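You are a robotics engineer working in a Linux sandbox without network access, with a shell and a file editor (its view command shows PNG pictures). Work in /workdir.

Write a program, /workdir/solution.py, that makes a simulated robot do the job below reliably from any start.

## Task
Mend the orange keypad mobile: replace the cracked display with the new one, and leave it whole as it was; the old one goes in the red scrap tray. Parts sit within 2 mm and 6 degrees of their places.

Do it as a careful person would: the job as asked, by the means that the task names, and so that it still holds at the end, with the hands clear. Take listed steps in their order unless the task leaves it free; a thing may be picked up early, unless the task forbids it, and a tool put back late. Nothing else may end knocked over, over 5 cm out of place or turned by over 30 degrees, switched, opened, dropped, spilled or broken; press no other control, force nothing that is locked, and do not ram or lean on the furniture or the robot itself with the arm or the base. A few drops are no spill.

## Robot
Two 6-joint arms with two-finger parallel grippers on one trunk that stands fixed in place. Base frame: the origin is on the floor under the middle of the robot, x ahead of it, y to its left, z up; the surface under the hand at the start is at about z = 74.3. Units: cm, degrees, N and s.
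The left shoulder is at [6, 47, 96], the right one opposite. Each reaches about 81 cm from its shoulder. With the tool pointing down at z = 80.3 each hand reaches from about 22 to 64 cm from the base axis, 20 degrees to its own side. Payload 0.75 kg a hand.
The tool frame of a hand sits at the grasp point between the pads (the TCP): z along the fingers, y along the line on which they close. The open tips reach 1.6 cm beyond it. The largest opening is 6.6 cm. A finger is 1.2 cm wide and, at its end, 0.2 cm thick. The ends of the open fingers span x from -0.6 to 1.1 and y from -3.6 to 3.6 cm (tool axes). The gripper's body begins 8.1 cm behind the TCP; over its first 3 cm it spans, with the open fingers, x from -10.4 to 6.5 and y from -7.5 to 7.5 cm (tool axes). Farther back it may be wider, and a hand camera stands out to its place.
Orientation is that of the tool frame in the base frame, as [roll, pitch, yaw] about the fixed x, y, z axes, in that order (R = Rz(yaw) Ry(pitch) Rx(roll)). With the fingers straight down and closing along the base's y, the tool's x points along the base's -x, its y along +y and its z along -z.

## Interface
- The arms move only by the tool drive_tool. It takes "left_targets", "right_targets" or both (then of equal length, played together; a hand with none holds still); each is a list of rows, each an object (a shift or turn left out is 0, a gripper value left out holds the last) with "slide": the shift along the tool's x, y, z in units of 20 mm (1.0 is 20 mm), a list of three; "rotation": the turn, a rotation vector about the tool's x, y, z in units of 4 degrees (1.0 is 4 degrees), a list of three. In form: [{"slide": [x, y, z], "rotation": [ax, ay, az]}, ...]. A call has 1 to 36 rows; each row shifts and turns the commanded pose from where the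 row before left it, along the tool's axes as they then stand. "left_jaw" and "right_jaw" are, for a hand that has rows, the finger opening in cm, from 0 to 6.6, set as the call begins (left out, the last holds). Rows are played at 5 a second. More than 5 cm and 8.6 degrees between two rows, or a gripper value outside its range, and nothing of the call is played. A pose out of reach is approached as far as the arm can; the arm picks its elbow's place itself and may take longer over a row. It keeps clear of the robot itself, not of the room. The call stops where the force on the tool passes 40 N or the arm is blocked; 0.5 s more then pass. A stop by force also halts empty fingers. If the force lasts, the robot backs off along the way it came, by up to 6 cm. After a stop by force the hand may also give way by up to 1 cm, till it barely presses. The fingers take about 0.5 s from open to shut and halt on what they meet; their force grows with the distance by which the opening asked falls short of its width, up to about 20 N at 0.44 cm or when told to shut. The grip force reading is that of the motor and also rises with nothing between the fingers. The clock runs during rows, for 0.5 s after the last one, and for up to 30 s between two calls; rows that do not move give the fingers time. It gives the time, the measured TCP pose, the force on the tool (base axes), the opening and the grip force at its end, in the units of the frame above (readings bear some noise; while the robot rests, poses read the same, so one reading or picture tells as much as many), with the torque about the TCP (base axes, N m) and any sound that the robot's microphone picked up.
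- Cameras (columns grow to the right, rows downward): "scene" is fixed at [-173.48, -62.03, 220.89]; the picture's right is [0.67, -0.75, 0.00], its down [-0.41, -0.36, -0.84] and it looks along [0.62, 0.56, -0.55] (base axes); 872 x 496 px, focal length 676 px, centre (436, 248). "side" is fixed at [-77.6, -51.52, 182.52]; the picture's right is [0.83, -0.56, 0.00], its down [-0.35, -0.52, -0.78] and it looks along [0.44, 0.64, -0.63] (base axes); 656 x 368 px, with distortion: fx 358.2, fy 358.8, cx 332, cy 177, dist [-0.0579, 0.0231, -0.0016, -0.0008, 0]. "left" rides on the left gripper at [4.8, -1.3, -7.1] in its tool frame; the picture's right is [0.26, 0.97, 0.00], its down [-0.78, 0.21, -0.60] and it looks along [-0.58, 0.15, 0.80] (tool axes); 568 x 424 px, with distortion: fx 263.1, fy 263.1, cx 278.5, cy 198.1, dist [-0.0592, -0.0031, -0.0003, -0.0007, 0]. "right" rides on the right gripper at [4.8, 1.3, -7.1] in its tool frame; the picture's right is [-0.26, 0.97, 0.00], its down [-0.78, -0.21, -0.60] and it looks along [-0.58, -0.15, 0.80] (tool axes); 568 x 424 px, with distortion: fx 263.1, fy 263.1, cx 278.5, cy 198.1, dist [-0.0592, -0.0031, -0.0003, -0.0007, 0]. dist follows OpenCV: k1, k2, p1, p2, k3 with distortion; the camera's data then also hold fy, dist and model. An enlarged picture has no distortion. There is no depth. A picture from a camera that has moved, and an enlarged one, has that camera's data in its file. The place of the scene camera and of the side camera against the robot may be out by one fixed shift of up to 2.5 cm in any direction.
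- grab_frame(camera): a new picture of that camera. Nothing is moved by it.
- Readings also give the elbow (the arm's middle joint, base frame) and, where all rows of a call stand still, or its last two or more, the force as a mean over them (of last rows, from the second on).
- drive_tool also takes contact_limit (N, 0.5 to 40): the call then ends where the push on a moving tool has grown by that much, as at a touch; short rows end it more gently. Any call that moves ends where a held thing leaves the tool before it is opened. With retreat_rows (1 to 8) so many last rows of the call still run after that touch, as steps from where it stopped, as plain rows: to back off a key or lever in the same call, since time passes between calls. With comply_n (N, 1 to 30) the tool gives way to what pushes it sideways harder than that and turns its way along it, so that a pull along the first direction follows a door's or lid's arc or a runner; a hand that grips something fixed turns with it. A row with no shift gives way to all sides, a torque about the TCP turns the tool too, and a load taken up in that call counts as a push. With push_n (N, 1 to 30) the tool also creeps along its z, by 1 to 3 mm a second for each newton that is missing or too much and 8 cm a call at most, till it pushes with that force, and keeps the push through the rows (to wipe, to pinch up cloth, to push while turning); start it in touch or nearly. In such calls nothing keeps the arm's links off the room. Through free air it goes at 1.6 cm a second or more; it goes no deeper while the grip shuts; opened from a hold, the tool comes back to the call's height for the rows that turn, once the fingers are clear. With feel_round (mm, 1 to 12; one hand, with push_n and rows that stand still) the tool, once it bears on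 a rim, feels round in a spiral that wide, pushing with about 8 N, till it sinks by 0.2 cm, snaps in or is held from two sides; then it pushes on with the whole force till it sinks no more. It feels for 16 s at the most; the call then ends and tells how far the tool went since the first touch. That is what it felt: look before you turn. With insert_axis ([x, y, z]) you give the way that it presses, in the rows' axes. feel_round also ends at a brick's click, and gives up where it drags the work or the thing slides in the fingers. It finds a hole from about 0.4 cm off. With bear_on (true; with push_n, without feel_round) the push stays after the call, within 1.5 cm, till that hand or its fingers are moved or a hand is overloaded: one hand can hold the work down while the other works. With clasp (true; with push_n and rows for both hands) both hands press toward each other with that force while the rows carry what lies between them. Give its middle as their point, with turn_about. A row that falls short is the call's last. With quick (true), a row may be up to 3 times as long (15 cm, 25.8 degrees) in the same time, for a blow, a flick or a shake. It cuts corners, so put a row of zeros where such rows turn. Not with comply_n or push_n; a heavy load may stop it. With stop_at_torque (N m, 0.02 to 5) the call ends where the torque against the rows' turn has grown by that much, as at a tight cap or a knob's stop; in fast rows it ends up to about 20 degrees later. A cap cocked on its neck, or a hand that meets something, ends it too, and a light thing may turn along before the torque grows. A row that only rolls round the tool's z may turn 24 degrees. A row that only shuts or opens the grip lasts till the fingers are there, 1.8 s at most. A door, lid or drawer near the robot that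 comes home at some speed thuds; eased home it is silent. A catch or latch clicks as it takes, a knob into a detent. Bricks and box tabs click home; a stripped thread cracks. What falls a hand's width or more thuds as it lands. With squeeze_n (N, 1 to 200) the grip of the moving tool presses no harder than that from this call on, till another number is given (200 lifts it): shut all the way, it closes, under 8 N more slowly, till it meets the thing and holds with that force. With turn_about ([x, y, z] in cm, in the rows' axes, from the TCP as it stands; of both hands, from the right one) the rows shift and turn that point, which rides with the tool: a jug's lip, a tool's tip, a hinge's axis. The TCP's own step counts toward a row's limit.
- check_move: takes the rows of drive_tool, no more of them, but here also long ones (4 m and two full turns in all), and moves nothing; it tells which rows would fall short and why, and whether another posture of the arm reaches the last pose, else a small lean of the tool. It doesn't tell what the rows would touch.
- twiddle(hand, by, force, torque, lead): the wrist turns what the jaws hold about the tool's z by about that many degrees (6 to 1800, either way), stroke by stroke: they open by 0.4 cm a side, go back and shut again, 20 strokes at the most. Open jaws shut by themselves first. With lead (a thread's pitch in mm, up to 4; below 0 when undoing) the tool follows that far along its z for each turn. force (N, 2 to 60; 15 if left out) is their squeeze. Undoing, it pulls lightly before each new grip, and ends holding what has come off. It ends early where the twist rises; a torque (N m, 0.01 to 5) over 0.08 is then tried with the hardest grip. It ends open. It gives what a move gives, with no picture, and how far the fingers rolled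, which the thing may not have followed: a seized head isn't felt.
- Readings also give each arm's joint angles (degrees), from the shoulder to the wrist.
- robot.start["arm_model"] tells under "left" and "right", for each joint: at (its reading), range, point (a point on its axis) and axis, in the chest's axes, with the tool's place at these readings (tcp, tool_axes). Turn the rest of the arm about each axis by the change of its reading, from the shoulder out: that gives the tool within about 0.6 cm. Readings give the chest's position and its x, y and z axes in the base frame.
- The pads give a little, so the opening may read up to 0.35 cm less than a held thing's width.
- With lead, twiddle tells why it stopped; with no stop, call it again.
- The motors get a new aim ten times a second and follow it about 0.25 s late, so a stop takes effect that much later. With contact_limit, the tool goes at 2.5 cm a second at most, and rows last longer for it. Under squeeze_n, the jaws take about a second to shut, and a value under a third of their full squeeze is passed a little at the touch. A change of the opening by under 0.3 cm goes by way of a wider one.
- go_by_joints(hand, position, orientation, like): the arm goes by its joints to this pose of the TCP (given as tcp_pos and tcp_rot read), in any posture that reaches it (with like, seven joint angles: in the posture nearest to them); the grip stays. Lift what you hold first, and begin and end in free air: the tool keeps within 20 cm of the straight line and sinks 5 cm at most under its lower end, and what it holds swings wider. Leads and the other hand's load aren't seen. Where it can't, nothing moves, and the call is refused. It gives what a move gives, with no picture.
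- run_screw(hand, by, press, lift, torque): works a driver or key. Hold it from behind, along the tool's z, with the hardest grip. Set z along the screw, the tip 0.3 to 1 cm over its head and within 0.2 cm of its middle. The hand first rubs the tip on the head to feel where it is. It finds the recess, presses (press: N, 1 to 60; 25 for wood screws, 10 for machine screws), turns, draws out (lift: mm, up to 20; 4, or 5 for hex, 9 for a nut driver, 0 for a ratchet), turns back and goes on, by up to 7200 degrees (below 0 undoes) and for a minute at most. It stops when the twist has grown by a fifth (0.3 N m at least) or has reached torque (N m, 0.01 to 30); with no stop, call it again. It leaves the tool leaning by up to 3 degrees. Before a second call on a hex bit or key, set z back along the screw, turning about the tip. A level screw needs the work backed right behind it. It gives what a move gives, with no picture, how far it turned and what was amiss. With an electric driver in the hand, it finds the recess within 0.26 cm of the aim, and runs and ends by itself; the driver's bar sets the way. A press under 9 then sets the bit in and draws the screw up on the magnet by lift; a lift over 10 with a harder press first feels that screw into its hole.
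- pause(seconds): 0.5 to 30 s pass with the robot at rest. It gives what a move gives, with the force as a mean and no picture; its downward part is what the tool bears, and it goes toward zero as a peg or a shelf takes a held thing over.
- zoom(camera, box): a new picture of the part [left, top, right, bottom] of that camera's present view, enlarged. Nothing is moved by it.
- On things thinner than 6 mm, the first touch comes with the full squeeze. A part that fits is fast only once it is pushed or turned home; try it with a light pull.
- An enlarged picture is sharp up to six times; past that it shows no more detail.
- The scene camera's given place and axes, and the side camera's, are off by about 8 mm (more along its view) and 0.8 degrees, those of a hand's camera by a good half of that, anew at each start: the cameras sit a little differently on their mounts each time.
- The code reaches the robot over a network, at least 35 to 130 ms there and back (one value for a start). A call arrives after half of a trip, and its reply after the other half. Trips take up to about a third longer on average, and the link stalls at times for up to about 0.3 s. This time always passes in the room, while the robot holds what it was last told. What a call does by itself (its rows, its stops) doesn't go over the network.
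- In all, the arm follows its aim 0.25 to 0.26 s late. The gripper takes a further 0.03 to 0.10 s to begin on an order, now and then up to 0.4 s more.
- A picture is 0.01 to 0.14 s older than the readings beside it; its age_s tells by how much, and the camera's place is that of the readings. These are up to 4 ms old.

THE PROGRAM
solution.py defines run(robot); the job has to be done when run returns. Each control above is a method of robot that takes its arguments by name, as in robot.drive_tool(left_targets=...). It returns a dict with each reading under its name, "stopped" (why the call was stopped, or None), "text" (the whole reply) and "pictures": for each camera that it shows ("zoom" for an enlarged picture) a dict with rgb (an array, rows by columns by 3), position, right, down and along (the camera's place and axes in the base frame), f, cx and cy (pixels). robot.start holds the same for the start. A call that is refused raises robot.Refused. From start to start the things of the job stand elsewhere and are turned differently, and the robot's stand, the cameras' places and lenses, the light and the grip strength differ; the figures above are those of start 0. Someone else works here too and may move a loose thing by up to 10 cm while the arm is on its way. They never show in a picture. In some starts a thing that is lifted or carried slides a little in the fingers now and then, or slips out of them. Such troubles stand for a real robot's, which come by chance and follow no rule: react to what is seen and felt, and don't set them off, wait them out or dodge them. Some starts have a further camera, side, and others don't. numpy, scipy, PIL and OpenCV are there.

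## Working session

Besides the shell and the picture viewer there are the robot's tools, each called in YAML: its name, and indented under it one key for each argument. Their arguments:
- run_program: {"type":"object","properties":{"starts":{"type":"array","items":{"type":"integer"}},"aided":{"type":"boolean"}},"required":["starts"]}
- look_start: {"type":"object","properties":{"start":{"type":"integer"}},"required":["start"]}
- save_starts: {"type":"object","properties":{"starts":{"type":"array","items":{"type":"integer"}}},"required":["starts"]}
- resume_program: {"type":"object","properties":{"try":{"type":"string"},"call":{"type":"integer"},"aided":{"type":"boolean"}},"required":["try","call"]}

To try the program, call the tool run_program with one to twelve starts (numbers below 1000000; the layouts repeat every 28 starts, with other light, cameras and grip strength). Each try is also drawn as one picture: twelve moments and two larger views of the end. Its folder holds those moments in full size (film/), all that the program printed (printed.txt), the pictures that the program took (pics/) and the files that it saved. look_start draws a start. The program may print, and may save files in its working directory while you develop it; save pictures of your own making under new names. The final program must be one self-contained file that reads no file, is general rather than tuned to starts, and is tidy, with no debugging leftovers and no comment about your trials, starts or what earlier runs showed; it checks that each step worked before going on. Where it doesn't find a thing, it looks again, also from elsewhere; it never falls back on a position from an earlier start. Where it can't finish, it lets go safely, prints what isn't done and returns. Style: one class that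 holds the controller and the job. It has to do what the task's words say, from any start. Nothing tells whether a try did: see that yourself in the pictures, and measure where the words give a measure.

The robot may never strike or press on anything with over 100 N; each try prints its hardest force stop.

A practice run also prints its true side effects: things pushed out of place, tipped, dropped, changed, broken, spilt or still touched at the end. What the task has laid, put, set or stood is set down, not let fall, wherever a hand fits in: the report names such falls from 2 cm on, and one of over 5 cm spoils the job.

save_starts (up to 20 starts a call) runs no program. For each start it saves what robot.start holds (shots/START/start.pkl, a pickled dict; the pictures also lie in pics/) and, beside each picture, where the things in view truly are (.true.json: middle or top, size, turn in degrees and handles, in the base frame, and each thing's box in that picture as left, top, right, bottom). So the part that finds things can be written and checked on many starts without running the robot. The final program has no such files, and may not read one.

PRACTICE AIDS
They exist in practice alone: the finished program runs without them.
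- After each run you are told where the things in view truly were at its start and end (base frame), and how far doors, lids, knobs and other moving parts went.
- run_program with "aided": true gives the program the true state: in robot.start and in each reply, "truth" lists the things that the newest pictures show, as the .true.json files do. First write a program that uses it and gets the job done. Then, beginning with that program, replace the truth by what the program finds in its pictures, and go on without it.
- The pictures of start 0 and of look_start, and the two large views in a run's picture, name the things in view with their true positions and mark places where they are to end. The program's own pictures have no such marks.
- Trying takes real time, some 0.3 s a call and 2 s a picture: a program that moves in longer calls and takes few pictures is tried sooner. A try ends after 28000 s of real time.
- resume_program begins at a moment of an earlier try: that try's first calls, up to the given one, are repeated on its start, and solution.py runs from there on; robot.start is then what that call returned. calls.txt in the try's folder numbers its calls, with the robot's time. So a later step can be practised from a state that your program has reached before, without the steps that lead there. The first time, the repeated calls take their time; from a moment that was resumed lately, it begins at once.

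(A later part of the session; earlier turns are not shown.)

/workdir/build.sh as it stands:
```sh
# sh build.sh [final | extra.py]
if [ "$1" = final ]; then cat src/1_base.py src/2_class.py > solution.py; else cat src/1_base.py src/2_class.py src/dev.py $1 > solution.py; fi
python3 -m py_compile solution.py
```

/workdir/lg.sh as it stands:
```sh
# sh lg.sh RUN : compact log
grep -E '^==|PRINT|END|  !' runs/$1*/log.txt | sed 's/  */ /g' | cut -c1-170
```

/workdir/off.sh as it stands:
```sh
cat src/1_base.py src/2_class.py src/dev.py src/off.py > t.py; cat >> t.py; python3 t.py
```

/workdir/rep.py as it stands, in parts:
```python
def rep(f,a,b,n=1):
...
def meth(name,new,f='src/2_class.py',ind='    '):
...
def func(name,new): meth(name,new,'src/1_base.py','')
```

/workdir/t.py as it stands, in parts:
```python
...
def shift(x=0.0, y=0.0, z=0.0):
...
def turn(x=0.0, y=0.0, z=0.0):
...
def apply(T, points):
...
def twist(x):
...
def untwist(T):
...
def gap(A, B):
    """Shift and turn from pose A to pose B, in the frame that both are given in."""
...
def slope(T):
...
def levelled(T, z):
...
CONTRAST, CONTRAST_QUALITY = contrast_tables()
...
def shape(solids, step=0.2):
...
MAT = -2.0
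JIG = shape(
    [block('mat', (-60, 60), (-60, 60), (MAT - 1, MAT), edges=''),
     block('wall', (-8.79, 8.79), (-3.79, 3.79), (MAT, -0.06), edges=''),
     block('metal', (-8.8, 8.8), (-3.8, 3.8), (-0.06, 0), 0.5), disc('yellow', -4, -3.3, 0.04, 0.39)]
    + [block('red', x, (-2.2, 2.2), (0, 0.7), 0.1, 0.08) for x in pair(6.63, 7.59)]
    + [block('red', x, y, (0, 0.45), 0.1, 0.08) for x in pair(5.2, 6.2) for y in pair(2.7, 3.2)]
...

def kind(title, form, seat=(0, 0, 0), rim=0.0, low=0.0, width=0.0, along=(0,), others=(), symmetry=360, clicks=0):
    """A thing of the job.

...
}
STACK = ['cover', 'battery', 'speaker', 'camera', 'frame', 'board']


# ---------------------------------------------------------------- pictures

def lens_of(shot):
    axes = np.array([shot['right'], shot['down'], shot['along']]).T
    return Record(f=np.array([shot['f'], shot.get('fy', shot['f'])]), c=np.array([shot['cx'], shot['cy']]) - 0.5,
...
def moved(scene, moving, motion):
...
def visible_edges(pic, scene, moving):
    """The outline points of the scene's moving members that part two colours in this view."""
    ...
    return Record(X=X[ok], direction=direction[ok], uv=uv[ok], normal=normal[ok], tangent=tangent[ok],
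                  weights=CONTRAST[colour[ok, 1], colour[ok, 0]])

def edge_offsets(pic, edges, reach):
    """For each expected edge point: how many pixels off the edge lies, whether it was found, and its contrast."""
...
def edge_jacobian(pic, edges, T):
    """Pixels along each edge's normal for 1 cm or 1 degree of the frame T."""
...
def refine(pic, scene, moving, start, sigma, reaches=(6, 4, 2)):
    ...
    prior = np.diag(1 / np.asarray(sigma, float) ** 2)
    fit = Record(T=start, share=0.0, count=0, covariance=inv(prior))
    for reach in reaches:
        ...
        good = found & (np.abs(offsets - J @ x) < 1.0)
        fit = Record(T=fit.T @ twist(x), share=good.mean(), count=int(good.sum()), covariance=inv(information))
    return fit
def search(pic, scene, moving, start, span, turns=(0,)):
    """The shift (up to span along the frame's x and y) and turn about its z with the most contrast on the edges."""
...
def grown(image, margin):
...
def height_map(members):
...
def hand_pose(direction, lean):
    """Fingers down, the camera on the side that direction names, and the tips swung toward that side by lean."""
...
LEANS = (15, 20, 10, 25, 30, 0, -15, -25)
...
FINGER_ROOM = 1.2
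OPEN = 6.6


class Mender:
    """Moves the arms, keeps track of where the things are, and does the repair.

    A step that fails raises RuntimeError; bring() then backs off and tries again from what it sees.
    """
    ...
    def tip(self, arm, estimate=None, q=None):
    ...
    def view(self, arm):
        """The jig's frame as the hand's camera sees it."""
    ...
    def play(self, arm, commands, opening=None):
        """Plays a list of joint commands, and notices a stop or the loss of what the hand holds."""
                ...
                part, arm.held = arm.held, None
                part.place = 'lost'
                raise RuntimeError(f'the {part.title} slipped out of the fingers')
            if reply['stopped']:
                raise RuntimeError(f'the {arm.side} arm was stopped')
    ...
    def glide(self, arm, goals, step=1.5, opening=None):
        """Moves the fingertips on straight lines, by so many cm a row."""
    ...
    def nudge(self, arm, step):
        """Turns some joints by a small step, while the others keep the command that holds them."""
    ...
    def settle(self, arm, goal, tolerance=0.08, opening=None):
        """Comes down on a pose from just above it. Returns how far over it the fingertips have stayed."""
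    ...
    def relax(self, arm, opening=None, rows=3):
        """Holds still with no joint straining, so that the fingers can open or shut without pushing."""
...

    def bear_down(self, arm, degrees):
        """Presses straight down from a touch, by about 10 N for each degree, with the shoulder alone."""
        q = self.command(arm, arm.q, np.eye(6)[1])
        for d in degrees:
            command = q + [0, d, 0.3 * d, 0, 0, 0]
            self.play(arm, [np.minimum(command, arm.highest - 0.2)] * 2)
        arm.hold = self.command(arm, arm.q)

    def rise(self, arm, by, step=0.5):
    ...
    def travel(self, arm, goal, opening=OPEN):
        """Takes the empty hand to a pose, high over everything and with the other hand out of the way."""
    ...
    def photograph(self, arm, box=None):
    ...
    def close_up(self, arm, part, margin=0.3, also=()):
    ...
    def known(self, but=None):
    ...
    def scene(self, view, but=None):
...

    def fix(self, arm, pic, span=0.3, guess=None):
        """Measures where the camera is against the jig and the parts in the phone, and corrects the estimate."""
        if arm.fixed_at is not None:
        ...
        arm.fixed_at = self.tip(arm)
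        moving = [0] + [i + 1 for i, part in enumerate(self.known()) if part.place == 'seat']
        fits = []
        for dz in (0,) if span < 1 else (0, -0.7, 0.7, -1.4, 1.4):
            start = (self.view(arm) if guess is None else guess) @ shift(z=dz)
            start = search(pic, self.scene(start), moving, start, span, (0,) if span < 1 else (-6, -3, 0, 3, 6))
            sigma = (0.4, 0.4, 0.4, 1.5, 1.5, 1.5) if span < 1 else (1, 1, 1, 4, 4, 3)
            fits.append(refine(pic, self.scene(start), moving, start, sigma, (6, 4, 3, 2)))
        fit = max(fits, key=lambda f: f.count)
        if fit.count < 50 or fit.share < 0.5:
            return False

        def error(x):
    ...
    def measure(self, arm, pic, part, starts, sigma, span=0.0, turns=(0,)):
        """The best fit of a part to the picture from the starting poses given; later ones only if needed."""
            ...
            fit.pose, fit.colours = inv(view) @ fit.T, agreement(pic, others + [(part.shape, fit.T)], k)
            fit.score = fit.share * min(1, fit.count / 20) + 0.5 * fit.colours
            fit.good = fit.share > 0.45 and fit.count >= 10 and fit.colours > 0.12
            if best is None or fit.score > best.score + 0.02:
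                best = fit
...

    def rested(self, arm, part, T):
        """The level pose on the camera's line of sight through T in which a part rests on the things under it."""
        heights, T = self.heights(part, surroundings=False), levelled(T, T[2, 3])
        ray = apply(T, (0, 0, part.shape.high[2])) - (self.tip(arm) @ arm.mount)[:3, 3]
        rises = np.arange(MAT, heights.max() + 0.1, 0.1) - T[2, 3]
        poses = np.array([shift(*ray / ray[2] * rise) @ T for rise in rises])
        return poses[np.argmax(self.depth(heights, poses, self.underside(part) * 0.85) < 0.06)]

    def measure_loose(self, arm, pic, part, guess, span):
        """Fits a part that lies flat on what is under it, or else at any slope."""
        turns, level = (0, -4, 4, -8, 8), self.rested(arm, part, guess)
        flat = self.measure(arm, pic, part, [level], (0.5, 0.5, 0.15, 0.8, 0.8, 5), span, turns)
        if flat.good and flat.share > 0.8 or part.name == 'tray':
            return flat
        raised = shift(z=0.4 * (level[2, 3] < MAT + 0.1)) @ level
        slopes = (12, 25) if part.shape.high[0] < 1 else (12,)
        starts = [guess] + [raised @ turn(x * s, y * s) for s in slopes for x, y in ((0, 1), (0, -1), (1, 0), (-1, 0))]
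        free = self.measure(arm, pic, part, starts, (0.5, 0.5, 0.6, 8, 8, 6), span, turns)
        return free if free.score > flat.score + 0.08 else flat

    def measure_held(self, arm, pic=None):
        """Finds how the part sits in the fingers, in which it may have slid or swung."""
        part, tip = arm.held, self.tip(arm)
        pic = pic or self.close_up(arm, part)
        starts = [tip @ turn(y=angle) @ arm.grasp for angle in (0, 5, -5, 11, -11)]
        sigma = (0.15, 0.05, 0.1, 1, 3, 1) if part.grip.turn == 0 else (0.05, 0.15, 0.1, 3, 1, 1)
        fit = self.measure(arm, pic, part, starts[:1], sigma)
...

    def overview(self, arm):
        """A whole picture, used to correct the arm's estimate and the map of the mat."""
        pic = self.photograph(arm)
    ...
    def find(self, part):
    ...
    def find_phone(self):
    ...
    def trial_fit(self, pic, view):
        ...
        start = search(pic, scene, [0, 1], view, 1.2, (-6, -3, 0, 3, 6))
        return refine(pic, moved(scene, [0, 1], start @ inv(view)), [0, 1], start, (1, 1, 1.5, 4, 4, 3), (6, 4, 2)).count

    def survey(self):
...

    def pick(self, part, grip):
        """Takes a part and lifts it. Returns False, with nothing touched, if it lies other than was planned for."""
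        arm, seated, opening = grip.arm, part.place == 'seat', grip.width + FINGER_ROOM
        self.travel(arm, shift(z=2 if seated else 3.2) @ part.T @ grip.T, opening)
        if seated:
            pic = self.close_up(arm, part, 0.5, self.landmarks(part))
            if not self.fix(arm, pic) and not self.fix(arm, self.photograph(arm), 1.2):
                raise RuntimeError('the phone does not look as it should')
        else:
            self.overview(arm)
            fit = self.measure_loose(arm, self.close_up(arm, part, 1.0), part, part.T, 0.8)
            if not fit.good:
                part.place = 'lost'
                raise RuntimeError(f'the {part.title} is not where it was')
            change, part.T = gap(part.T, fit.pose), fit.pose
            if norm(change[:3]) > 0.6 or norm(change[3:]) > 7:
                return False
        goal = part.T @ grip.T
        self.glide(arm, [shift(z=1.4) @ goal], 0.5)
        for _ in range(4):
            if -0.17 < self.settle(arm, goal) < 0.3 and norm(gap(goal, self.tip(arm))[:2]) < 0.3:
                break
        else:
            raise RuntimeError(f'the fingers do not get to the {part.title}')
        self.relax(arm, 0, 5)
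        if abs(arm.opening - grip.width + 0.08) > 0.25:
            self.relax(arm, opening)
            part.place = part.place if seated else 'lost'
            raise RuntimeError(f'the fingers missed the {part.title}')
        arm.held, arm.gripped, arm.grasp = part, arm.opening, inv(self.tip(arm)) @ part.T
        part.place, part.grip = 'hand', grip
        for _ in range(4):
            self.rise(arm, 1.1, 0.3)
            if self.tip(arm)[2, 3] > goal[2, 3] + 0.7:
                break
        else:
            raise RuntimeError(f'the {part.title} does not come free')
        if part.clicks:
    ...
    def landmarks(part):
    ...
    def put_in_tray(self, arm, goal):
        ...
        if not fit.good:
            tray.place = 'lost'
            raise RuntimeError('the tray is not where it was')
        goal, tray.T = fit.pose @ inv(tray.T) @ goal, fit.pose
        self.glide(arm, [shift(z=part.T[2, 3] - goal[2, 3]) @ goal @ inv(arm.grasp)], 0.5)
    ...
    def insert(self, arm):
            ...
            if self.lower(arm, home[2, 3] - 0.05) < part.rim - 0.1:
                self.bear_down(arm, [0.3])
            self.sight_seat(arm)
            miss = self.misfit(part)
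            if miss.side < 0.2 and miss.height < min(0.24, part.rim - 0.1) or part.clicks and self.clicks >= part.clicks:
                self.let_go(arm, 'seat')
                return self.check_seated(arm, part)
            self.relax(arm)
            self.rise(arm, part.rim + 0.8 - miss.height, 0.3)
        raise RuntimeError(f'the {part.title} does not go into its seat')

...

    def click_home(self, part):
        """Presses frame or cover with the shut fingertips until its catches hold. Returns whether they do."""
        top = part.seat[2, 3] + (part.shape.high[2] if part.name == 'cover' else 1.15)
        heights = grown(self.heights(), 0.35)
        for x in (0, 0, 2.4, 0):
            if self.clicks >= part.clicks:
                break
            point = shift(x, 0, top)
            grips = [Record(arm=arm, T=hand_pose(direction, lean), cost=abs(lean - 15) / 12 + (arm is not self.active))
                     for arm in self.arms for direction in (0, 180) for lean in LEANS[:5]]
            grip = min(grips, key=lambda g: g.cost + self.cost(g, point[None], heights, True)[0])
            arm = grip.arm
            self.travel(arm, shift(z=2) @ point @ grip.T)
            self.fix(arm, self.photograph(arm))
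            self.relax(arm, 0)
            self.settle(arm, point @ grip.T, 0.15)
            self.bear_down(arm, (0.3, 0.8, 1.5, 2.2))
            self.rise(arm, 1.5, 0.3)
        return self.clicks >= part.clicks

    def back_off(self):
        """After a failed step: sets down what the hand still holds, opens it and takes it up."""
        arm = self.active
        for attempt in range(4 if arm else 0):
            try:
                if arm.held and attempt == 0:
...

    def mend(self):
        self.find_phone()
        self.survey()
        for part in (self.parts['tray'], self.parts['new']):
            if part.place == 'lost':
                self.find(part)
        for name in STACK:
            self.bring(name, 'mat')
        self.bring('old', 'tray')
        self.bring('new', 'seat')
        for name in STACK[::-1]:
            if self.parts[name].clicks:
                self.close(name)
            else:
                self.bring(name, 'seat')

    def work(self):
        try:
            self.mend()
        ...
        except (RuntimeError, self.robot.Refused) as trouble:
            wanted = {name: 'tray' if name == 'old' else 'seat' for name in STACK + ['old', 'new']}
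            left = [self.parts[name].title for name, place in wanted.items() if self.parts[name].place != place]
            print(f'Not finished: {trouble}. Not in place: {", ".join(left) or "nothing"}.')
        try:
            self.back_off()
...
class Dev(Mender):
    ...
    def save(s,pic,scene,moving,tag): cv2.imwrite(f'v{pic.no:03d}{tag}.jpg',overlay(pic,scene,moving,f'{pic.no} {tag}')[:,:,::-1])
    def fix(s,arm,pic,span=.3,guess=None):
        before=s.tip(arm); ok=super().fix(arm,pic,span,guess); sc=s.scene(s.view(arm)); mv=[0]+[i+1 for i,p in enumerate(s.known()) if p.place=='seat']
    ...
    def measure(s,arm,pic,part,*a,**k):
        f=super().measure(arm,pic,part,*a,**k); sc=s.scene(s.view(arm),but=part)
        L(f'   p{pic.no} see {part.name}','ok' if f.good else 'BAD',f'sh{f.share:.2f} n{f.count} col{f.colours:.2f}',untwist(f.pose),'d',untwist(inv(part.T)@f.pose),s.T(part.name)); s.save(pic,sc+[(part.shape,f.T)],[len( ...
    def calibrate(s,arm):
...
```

View /workdir/m.png

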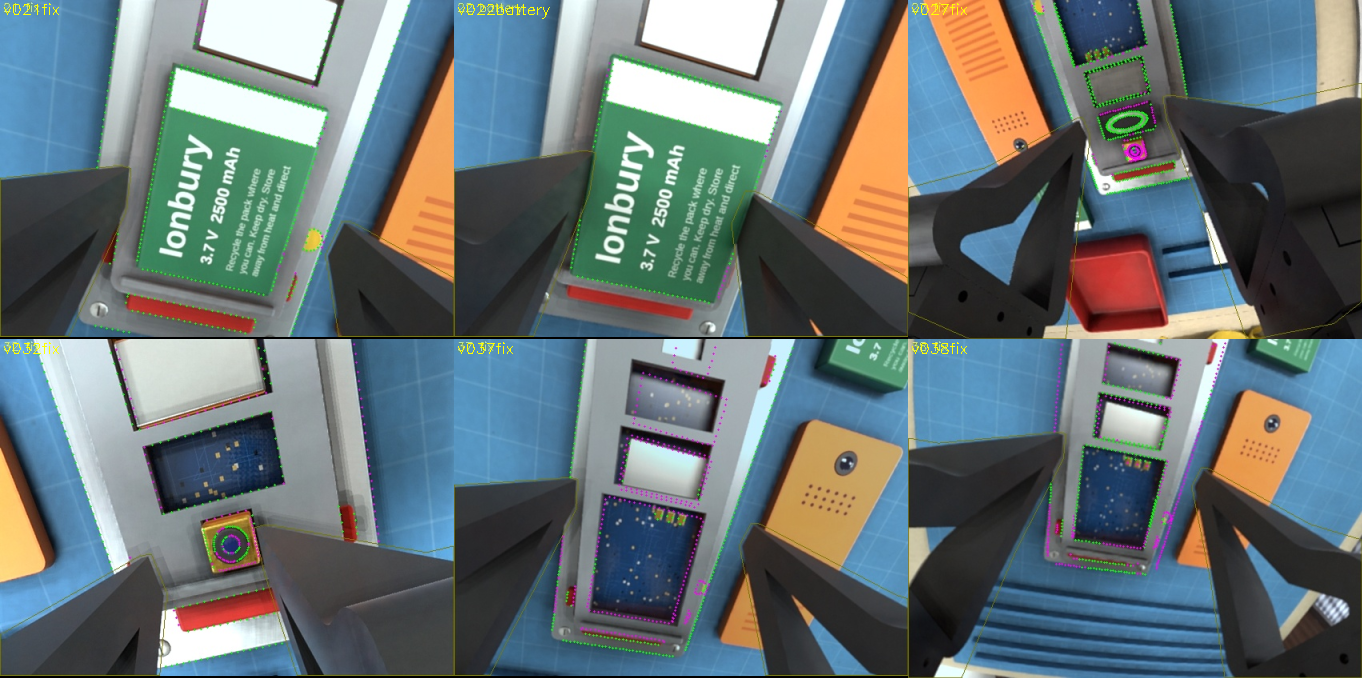

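```bash
cd /workdir && python3 - <<'E'
from rep import *
# ---- base
rep(1,"""                  weights=CONTRAST[colour[ok, 1], colour[ok, 0]])""","""                  member=owner[ok, 0], weights=CONTRAST[colour[ok, 1], colour[ok, 0]])""")
func('refine','''
def refine(pic, scene, moving, start, sigma, reaches=(6, 4, 2), traced=None):
    """Fits the frame with which the scene's moving members go to the picture's edges, from start and within sigma.

    The edges are those of the traced members, or of all that move. matched names the member of each edge that fits.
    """
    prior = np.diag(1 / np.asarray(sigma, float) ** 2)
    fit = nothing = Record(T=start, share=0.0, matched=np.zeros(0), covariance=inv(prior))
    for reach in reaches:
        edges = visible_edges(pic, moved(scene, moving, fit.T @ inv(start)), traced or moving)
        if len(edges.X) < 8:
            return nothing
        offsets, found, strength = edge_offsets(pic, edges, reach)
        J, so_far, x = edge_jacobian(pic, edges, fit.T), untwist(inv(start) @ fit.T), np.zeros(6)
        for scale in (reach, reach / 2, max(reach / 4, 0.6), max(reach / 5, 0.6)):
            w = found * np.minimum(strength, 0.7) / (1 + ((offsets - J @ x) / scale) ** 2) ** 2
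            information = J.T @ (J * w[:, None]) + prior
            x = np.linalg.solve(information, J.T @ (w * offsets) - prior @ so_far)
        good = found & (np.abs(offsets - J @ x) < 1.0)
        fit = Record(T=fit.T @ twist(x), share=good.mean(), matched=edges.member[good], covariance=inv(information))
    return fit
''')
rep(1,'''def kind(title, form, seat=(0, 0, 0), rim=0.0, low=0.0, width=0.0, along=(0,), others=(), symmetry=360, clicks=0):''',
'''def kind(title, form, seat=(0, 0, 0), rim=0.0, low=0.0, width=0.0, along=(0,), others=(), symmetry=360, clicks=0):''')
rep(1,"""STACK = ['cover', 'battery', 'speaker', 'camera', 'frame', 'board']
""","""STACK = ['cover', 'battery', 'speaker', 'camera', 'frame', 'board']
# What has to be out of the phone before a part can be taken out or put in, from the top down.
ABOVE = {'old': STACK, 'new': STACK, 'board': STACK[:5], 'frame': STACK[:4], 'camera': STACK[:1], 'speaker': STACK[:1],
         'battery': STACK[:1], 'cover': [], 'tray': []}
# How far frame and cover stand over their seats till their catches hold.
PROUD = 0.17
""")
# ---- class
rep(2,"""        moving = [0] + [i + 1 for i, part in enumerate(self.known()) if part.place == 'seat']
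        fits = []
        for dz in (0,) if span < 1 else (0, -0.7, 0.7, -1.4, 1.4):
            start = (self.view(arm) if guess is None else guess) @ shift(z=dz)
            start = search(pic, self.scene(start), moving, start, span, (0,) if span < 1 else (-6, -3, 0, 3, 6))
            sigma = (0.4, 0.4, 0.4, 1.5, 1.5, 1.5) if span < 1 else (1, 1, 1, 4, 4, 3)
            fits.append(refine(pic, self.scene(start), moving, start, sigma, (6, 4, 3, 2)))
        fit = max(fits, key=lambda f: f.count)
        if fit.count < 50 or fit.share < 0.5:
            return False
""","""        guess = self.view(arm) if guess is None else guess
        fit = self.fit_jig(pic, guess, span, with_parts=True)
        if fit.share < 0.8:
            alone = self.fit_jig(pic, guess, span, with_parts=False)
            fit = alone if len(alone.matched) > 1.25 * np.sum(fit.matched == 0) + 10 else fit
        if len(fit.matched) < 50 or fit.share < 0.5:
            return False
""")
rep(2,"""    def fix(self, arm, pic, span=0.3, guess=None):
""","""    def fit_jig(self, pic, guess, span, with_parts):
        \"\"\"The jig as a picture shows it, by its own edges and, if so asked, by those of the parts in their seats.\"\"\"
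        moving = [0] + [i + 1 for i, part in enumerate(self.known()) if part.place == 'seat']
        traced, fits = moving if with_parts else [0], []
        for dz in (0,) if span < 1 else (0, -0.7, 0.7, -1.4, 1.4):
            start = guess @ shift(z=dz)
            start = search(pic, self.scene(start), traced, start, span, (0,) if span < 1 else (-6, -3, 0, 3, 6))
            sigma = (0.4, 0.4, 0.4, 1.5, 1.5, 1.5) if span < 1 else (1, 1, 1, 4, 4, 3)
            fits.append(refine(pic, self.scene(start), moving, start, sigma, (6, 4, 3, 2), traced))
            if fits[-1].share > 0.85:
                break
        return max(fits, key=lambda fit: len(fit.matched))

    def fix(self, arm, pic, span=0.5, guess=None):
""")
rep(2,"""            fit.score = fit.share * min(1, fit.count / 20) + 0.5 * fit.colours
            fit.good = fit.share > 0.45 and fit.count >= 10 and fit.colours > 0.12
""","""            fit.score = fit.share * min(1, len(fit.matched) / 20) + 0.5 * fit.colours
            fit.good = fit.share > 0.45 and len(fit.matched) >= 10 and fit.colours > 0.12
""")
rep(2,"""        return refine(pic, moved(scene, [0, 1], start @ inv(view)), [0, 1], start, (1, 1, 1.5, 4, 4, 3), (6, 4, 2)).count
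""","""        return len(refine(pic, moved(scene, [0, 1], start @ inv(view)), [0, 1], start, (1, 1, 1.5, 4, 4, 3)).matched)
""")
rep(3,"n{f.count}","n{len(f.matched)}")
rep(3,"def fix(s,arm,pic,span=.3,guess=None)","def fix(s,arm,pic,span=.5,guess=None)")
meth('rested','''
    def rested(self, arm, part, T):
        """The level pose on the camera's line of sight through T in which a part rests on the things under it."""
        under = [other for other in self.known(part) if other.place != 'hand' and other.name not in ABOVE[part.name]]
        heights = height_map([(JIG, np.eye(4))] + [(other.shape, other.T) for other in under])
        T = levelled(T, T[2, 3])
        ray = apply(T, (0, 0, part.shape.high[2])) - (self.tip(arm) @ arm.mount)[:3, 3]
        rises = np.arange(MAT, heights.max() + 0.1, 0.1) - T[2, 3]
        poses = np.array([shift(*ray / ray[2] * rise) @ T for rise in rises])
        return poses[np.argmax(self.depth(heights, poses, self.underside(part) * 0.85) < 0.06)]
''')
meth('measure_loose','''
    def measure_loose(self, arm, pic, part, guess, span):
        """Fits a part that lies flat on what is under it, or else at any slope."""
        turns = (0, -4, 4, -8, 8)
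        level = levelled(guess, MAT) if part.name == 'tray' else self.rested(arm, part, guess)
        flat = self.measure(arm, pic, part, [level], (0.5, 0.5, 0.15, 0.8, 0.8, 5), span, turns)
        if flat.good and flat.share > 0.8 or part.name == 'tray':
            return flat
        middles = [shift(z=0.4 * (level[2, 3] < MAT + 0.1)) @ level]
        if guess[2, 3] > 0 and abs(guess[2, 3] - level[2, 3]) > 0.4:
            middles.append(shift(z=0.3) @ guess)
        x, y = np.minimum(np.degrees(np.arctan(0.5 / part.shape.high[1::-1])), 25)
        slopes = [(x, 0), (-x, 0), (0, y), (0, -y)]
        slopes += [(a / 2, b / 2) for a, b in slopes if abs(a + b) > 20]
        starts = [guess] + [middle @ turn(a, b) for middle in middles for a, b in slopes]
        free = self.measure(arm, pic, part, starts, (0.5, 0.5, 0.6, 8, 8, 6), span, turns)
        return free if free.score > flat.score + 0.08 else flat
''')
rep(2,"""    def overview(self, arm):
""","""    def inspect(self, arm, part):
        \"\"\"Looks closely at a part in the phone, and notes whether it sits in its seat, lies askew or is gone.\"\"\"
        pic = self.close_up(arm, part, 0.5, self.landmarks(part))
        if not self.fix(arm, pic) and not self.fix(arm, self.photograph(arm), 1.2):
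            raise RuntimeError('the phone does not look as it should')
        seat = shift(z=PROUD * (self.clicks < part.clicks)) @ part.seat
        fit = self.measure(arm, pic, part, [seat, part.T], (0.2, 0.2, 0.12, 2, 2, 3))
        if fit.share < 0.7:
            askew = self.measure_loose(arm, pic, part, part.T, 0.6)
            fit = askew if askew.score > fit.score + 0.08 else fit
        if not fit.good:
            self.lose(part, 'is not to be seen in the phone')
        miss = self.misfit(part, fit.pose @ inv(seat) @ part.seat)
        part.T, part.place = (seat, 'seat') if miss.side < 0.2 and miss.height < 0.22 else (fit.pose, 'loose')

    def lose(self, part, why):
        \"\"\"Ends the step. Where the thing was counts as taken until the mat is seen to be bare there.\"\"\"
        self.clutter[height_map([(part.shape, part.T)]) > MAT] = 1
        part.place = 'lost'
        raise RuntimeError(f'the {part.title} {why}')

    def overview(self, arm):
""")
rep(2,"""                part.place = 'lost'
                raise RuntimeError(f'the {part.title} slipped out of the fingers')
""","""                self.lose(part, 'slipped out of the fingers')
""")
meth('lower','''
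    def swing(self, arm, height, strain, patience):
        """Moves the fingertips to a height with the shoulder alone, which leads them aside least.

        Each time that they stay behind, the shoulder is strained by so many degrees more. Returns what is left to go.
        """
        shoulder, stalls, sense = np.eye(6)[1], 0, np.sign(height - self.tip(arm)[2, 3])
        while stalls < patience and sense * (height - self.tip(arm)[2, 3]) > 0.1:
            before = self.tip(arm)[2, 3]
            step = min(abs(height - before), 0.45) / (before - self.tip(arm, q=arm.q + shoulder)[2, 3])
            self.nudge(arm, -sense * (step + strain * stalls) * shoulder)
            stalls += sense * (self.tip(arm)[2, 3] - before) < 0.06
        return sense * (height - self.tip(arm)[2, 3])

    def lower(self, arm, height):
        """Lowers the fingertips to a height or till they meet something. Returns how far over it they have stayed."""
        if self.tip(arm)[2, 3] > height:
            self.swing(arm, height, 0.15, 3)
        return self.tip(arm)[2, 3] - height

    def lift(self, arm, by):
        """Draws a part straight up, pulling as hard as its catches need. Returns whether it came."""
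        return self.swing(arm, self.tip(arm)[2, 3] + by, 0.35, 8) < 0.2
''')
meth('pick','''
    def pick(self, part, grip):
        """Takes a part and lifts it. Returns False, with nothing touched, if it lies other than was planned for."""
        arm, planned, opening = grip.arm, part.T, grip.width + FINGER_ROOM
        self.travel(arm, shift(z=2 if part.place == 'seat' else 3.2) @ part.T @ grip.T, opening)
        if part.place == 'seat':
            self.inspect(arm, part)
        else:
            self.overview(arm)
            fit = self.measure_loose(arm, self.close_up(arm, part, 1.0), part, part.T, 0.8)
            if not fit.good:
                self.lose(part, 'is not where it was')
            part.T = fit.pose
        change = gap(planned, part.T)
        if norm(change[:3]) > 0.6 or norm(change[3:]) > 7:
            return False
        goal = part.T @ grip.T
        self.glide(arm, [shift(z=1.4) @ goal], 0.5)
        for _ in range(4):
            if -0.17 < self.settle(arm, goal) < 0.3 and norm(gap(goal, self.tip(arm))[:2]) < 0.3:
                break
        else:
            raise RuntimeError(f'the fingers do not get to the {part.title}')
        self.relax(arm, 0, 5)
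        if abs(arm.opening - grip.width + 0.08) > 0.25:
            self.relax(arm, opening)
            raise RuntimeError(f'the fingers missed the {part.title}')
        arm.held, arm.gripped, arm.grasp = part, arm.opening, inv(self.tip(arm)) @ part.T
        arm.hold, was, part.place, part.grip = self.command(arm, arm.q), part.place, 'hand', grip
        if not self.lift(arm, 0.8):
            self.let_go(arm, was)
            raise RuntimeError(f'the {part.title} does not come free')
        if part.clicks:
            self.clicks = min(self.clicks, part.clicks - 1)
        self.measure_held(arm)
        return True
''')
rep(2,"""            part.place = 'lost'
            raise RuntimeError(f'the {part.title} does not lie where it was set down')
""","""            self.lose(part, 'does not lie where it was set down')
""")
rep(2,"""            tray.place = 'lost'
            raise RuntimeError('the tray is not where it was')
""","""            self.lose(tray, 'is not where it was')
""")
rep(2,"""            if miss.side < 0.2 and miss.height < min(0.24, part.rim - 0.1) or part.clicks and self.clicks >= part.clicks:
                self.let_go(arm, 'seat')
                return self.check_seated(arm, part)
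            self.relax(arm)
            self.rise(arm, part.rim + 0.8 - miss.height, 0.3)
""","""            low = miss.height < min(0.24 + PROUD * bool(part.clicks), part.rim - 0.1)
            if miss.side < 0.2 and low or part.clicks and self.clicks >= part.clicks:
                self.let_go(arm, 'loose')
                return self.inspect(arm, part)
            self.lift(arm, max(part.rim + 0.6 - miss.height, 0.4))
""")
meth('check_seated','')
meth('click_home','''
    def click_home(self, part):
        """Presses frame or cover with both fingertips until its catches hold; if they will not, it counts as loose."""
        top = part.seat[2, 3] + (part.shape.high[2] if part.name == 'cover' else 1.15)
        heights = grown(self.heights(), 0.35)
        for x in (0.9, 0.9, 1.6) if part.name == 'frame' else (0, 0, -2.5, 2.5):
            point = shift(x, 0, top + 0.13)
            grips = [Record(arm=arm, T=hand_pose(direction, lean), cost=abs(lean - 15) / 12 + (arm is not self.active))
                     for arm in self.arms for direction in (0, 180) for lean in LEANS[:5]]
            grip = min(grips, key=lambda g: g.cost + self.cost(g, point[None], heights, True)[0])
            arm = grip.arm
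            self.travel(arm, shift(z=2) @ point @ grip.T, 4.2)
            self.inspect(arm, part)
            if part.place != 'seat':
                return
            self.settle(arm, point @ grip.T, 0.15)
            for degrees in (0.3, 0.8, 1.5, 2.2):
                if self.clicks < part.clicks:
                    self.bear_down(arm, degrees)
            self.rise(arm, 1.5, 0.3)
            if self.clicks >= part.clicks:
                part.T = part.seat
                return
        part.place = 'loose'
''')
meth('bear_down','''
    def bear_down(self, arm, degrees):
        """Presses straight down from a touch, by about 10 N for each degree."""
        command = self.command(arm, arm.q, np.eye(6)[1]) + [0, degrees, 0.3 * degrees, 0, 0, 0]
        self.play(arm, [np.minimum(command, arm.highest - 0.2)] * 2)
        arm.hold = self.command(arm, arm.q)
''')
rep(2,"self.bear_down(arm, [0.3])","self.bear_down(arm, 0.3)")
meth('close','')
meth('bring','''
    def bring(self, part, place):
        """One move of a part toward its place."""
        move = self.plan(part, place, self.reservations(part)) or self.plan(part, place)
        if move is None and part.place == 'seat':
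            raise RuntimeError(f'there is no way to move the {part.title}')
        if move is None:
            self.lose(part, 'cannot be taken as it seems to lie')
        if not self.pick(part, move.grip):
            return
        if move.place == 'seat':
            self.insert(move.grip.arm)
        elif move.place == 'tray':
            self.put_in_tray(move.grip.arm, move.goal)
        else:
            self.put_on_mat(move.grip.arm, move.goal)

    def unfinished(self):
        """The parts that are not yet as they are to end, in the order of the work."""
        return [part for part in (self.parts[name] for name in ['old', 'new'] + STACK[::-1])
                if part.place != ('tray' if part.name == 'old' else 'seat') or self.clicks < part.clicks]

    @staticmethod
    def on_phone(part):
        foot = apply(part.T, Mender.underside(part))
        return part.place == 'seat' or (np.abs(foot[:, :2]) < (6.8, 2.9)).all(1).any()

    def step(self):
        """Does the next thing that the state of the work calls for."""
        for thing in self.parts.values():
            if thing.place == 'lost' and (thing.name != 'tray' or self.parts['old'].place != 'tray'):
                return self.find(thing)
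        part, frame = self.unfinished()[0], self.parts['frame']
        if part.place == 'seat' and part.clicks:
            return self.click_home(part)
        in_the_way = [other for other in map(self.parts.get, ABOVE[part.name]) if self.on_phone(other)]
        if not in_the_way:
            return self.bring(part, 'tray' if part.name == 'old' else 'seat')
        # A frame that is not held by its catch would come up with the parts in its pockets.
        if in_the_way[0].name in STACK[1:4] and frame.place == 'seat' and self.clicks < frame.clicks:
            return self.click_home(frame)
        return self.bring(in_the_way[0], 'mat')
''')
meth('mend','''
    def mend(self):
        self.find_phone()
        self.survey()
        failures = 0
        for _ in range(STEPS):
            if not self.unfinished():
                return
            try:
                self.step()
            except RuntimeError as trouble:
                print(f'Trying again: {trouble}.')
                self.back_off()
                failures += 1
                if failures > FAILURES:
                    raise
        raise RuntimeError('the work does not get on')
''')
rep(2,"""            wanted = {name: 'tray' if name == 'old' else 'seat' for name in STACK + ['old', 'new']}
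            left = [self.parts[name].title for name, place in wanted.items() if self.parts[name].place != place]
            print(f'Not finished: {trouble}. Not in place: {", ".join(left) or "nothing"}.')
""","""            left = ', '.join(part.title for part in self.unfinished())
            print(f'Not finished: {trouble}. Not in place: {left or "nothing"}.')
""")
rep(2,"OPEN = 6.6\n","OPEN = 6.6\nSTEPS, FAILURES = 80, 8\n")
rep(2,"bring() then backs off","mend() then backs off")
E
grep -n "\.count" src/*.py; sh build.sh; sh off.sh <<'E'
for n,span in ((26,.5),(32,.5),(37,.5),(38,1.2),(21,.5),(43,.5)):
    S,arm,pic=load('029',n); t=time.process_time()
    a=S.fit_jig(pic,S.view(arm),span,True); b=S.fit_jig(pic,S.view(arm),span,False)
    print(n,'all %.2f'%a.share,len(a.matched),(a.matched==0).sum(),gap(inv(S.view(arm)),inv(a.T)),'alone %.2f'%b.share,len(b.matched),gap(inv(S.view(arm)),inv(b.T)),round(time.process_time()-t,1))
    if n==37:
        S.clicks=0; S.fix(arm,pic); p=S.parts['frame']; f=S.measure_loose(arm,pic,p,p.T,.6); print('frame',f.share,untwist(f.pose))
E
```

```text
src/2_class.py:69:                self.clicks = max(0, self.clicks + line.count('snap') - line.count('pop'))
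26 all 0.78 367 61 [-0.57  0.11 -0.04 -0.23 -0.08 -0.17] alone 1.00 62 [-0.48  0.1  -0.03 -0.17  0.06 -0.23] 0.4
32 all 0.61 188 59 [-0.23  0.07 -0.14 -0.6  -0.87  0.42] alone 1.00 96 [-0.06 -0.21  0.05  0.68 -0.06 -0.01] 0.2
37 all 0.47 238 189 [ 0.17 -0.03 -0.01  0.05  0.43  0.04] alone 0.92 192 [ 0.01 -0.   -0.01 -0.07  0.03  0.12] 0.4
frame 0.9605263157894737 [ 0.27  0.09  0.88 -3.93 -0.49  3.3 ]
38 all 0.53 256 48 [-0.04 -0.55 -0.53  1.71  0.97 -3.4 ] alone 0.93 189 [ 0.07 -0.02 -0.01 -0.03  0.14  0.14] 2.2
21 all 0.95 387 120 [ 0.01  0.05  0.03 -0.22  0.05  0.01] alone 0.98 121 [ 0.05  0.02  0.05 -0.07  0.15  0.  ] 0.4
43 all 0.54 281 171 [ 0.35  0.53 -0.26 -2.51  1.58  1.88] alone 0.58 194 [ 0.1   0.16  0.29 -0.31 -0.19  2.44] 0.4
```

```bash
cd /workdir && python3 - <<'E'
from rep import *
rep(1,"member=owner[ok, 0], weights","weights")
rep(1," matched names the member of each edge that fits.","")
rep(1,"share=0.0, matched=np.zeros(0),","share=0.0, count=0,")
rep(1,"matched=edges.member[good]","count=int(good.sum())")
rep(2,"fit = alone if len(alone.matched) > 1.25 * np.sum(fit.matched == 0) + 10 else fit","fit = alone if alone.share > fit.share + 0.1 and alone.count >= 50 else fit")
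rep(2,"len(fit.matched)","fit.count",0)
rep(2,"return len(refine(pic, moved(scene, [0, 1], start @ inv(view)), [0, 1], start, (1, 1, 1.5, 4, 4, 3)).matched)","return refine(pic, moved(scene, [0, 1], start @ inv(view)), [0, 1], start, (1, 1, 1.5, 4, 4, 3)).count")
rep(3,"n{len(f.matched)}","n{f.count}")
E
grep -n matched src/*.py; sh build.sh
```

```text
src/2_class.py:549:        """How many edges of the closed phone and its jig can be matched, starting from this view."""
```

run_program:
  starts: [0]
  aided: true

```text
start 0: the program ran to its end; ended at 637 s after 581 calls; force stops 0; side effects: none; picture: runs/030_start0/film.png
truly, at the start (base frame, cm): new display middle [51.1, -11.9, 75.1], turned -89.0 degrees; front shell middle [45.0, 4.0, 76.9], turned -90.0 degrees; grey middle frame middle [45.0, 4.0, 77.3], turned -90.0 degrees; orange back cover middle [45.0, 4.0, 78.2], turned -90.0 degrees; red scrap tray top [38.8, -16.1, 74.7], turned 89.0 degrees; red scrap tray middle [38.8, -16.1, 75.5], turned 89.0 degrees; white spray pump middle [28.5, -34.3, 78.7], turned -90.0 degrees; yellow cloth middle [46.0, -37.5, 75.5]; phone repair leaflet middle [71.2, -4.8, 87.3], turned -91.0 degrees
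truly, at the end (base frame, cm): new display middle [45.0, 0.7, 76.9], turned -90.0 degrees; front shell middle [45.0, 4.0, 76.9], turned -90.0 degrees; grey middle frame middle [45.0, 4.0, 77.3], turned -90.0 degrees; orange back cover middle [45.0, 4.0, 78.2], turned -90.0 degrees; cracked display middle [38.9, -16.0, 75.0], turned -91.0 degrees; red scrap tray top [39.1, -16.0, 74.7], turned 89.0 degrees; white spray pump middle [28.5, -34.3, 78.7], turned -90.0 degrees; yellow cloth middle [46.0, -37.5, 75.5]; red scrap tray middle [39.1, -16.0, 75.5], turned 89.0 degrees
The new display is in, the phone is closed and the cracked display lies in the tray.
```

```bash
cd /workdir && sh lg.sh 030
```

```text
== pick cover from seat t=71.9 call 35 cpu 23 left at [0. 0. 0.4] dir 0 lean 15 cost 0.0
 ! 85.9 None ['heard: pop']
== pick battery from seat t=96.7 call 56 cpu 27 left at [0. 0. 0.69] dir 0 lean 15 cost 0.0
== pick speaker from seat t=120.9 call 78 cpu 30 right at [0. 0. 0.67] dir 180 lean 15 cost 0.7
== pick camera from seat t=155.1 call 105 cpu 32 right at [-0.08 0. 0.67] dir 180 lean 15 cost 0.0
== pick frame from seat t=177.1 call 126 cpu 35 left at [0. 0. 0.6] dir 0 lean 15 cost 0.7
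 ! 193.7 None ['heard: pop']
== pick board from seat t=208.4 call 151 cpu 38 left at [1.2 0. 0.28] dir 0 lean 15 cost 0.0
== pick old from seat t=234.2 call 173 cpu 41 right at [0. 0. 0.13] dir 180 lean 10 cost 1.1
== pick new from loose t=271.6 call 203 cpu 43 right at [-0.6 0. 0.17] dir 180 lean 15 cost 1.9
== pick board from mat t=328.9 call 267 cpu 46 right at [1.2 0. 0.28] dir 180 lean 15 cost 0.0
== pick frame from mat t=449.1 call 410 cpu 55 left at [0. 0. 0.6] dir 0 lean 15 cost 0.7
 ! 488.0 None ['heard: snap']
== pick camera from mat t=489.9 call 446 cpu 59 right at [-0.08 0. 0.67] dir 180 lean 15 cost 1.0
== pick speaker from mat t=525.6 call 477 cpu 62 right at [0. 0. 0.67] dir 180 lean 15 cost 0.0
== pick battery from mat t=560.3 call 513 cpu 66 left at [0. 0. 0.69] dir 0 lean 15 cost 0.7
== pick cover from mat t=599.9 call 547 cpu 68 left at [0. 0. 0.4] dir 0 lean 15 cost 0.0
 ! 625.2 None ['heard: snap']
PRINT The new display is in, the phone is closed and the cracked display lies in the tray.
END t 637.2 calls 581 pics 102 cpu 73 jig [ 45.11 3.68 75.99 -90.59]
```

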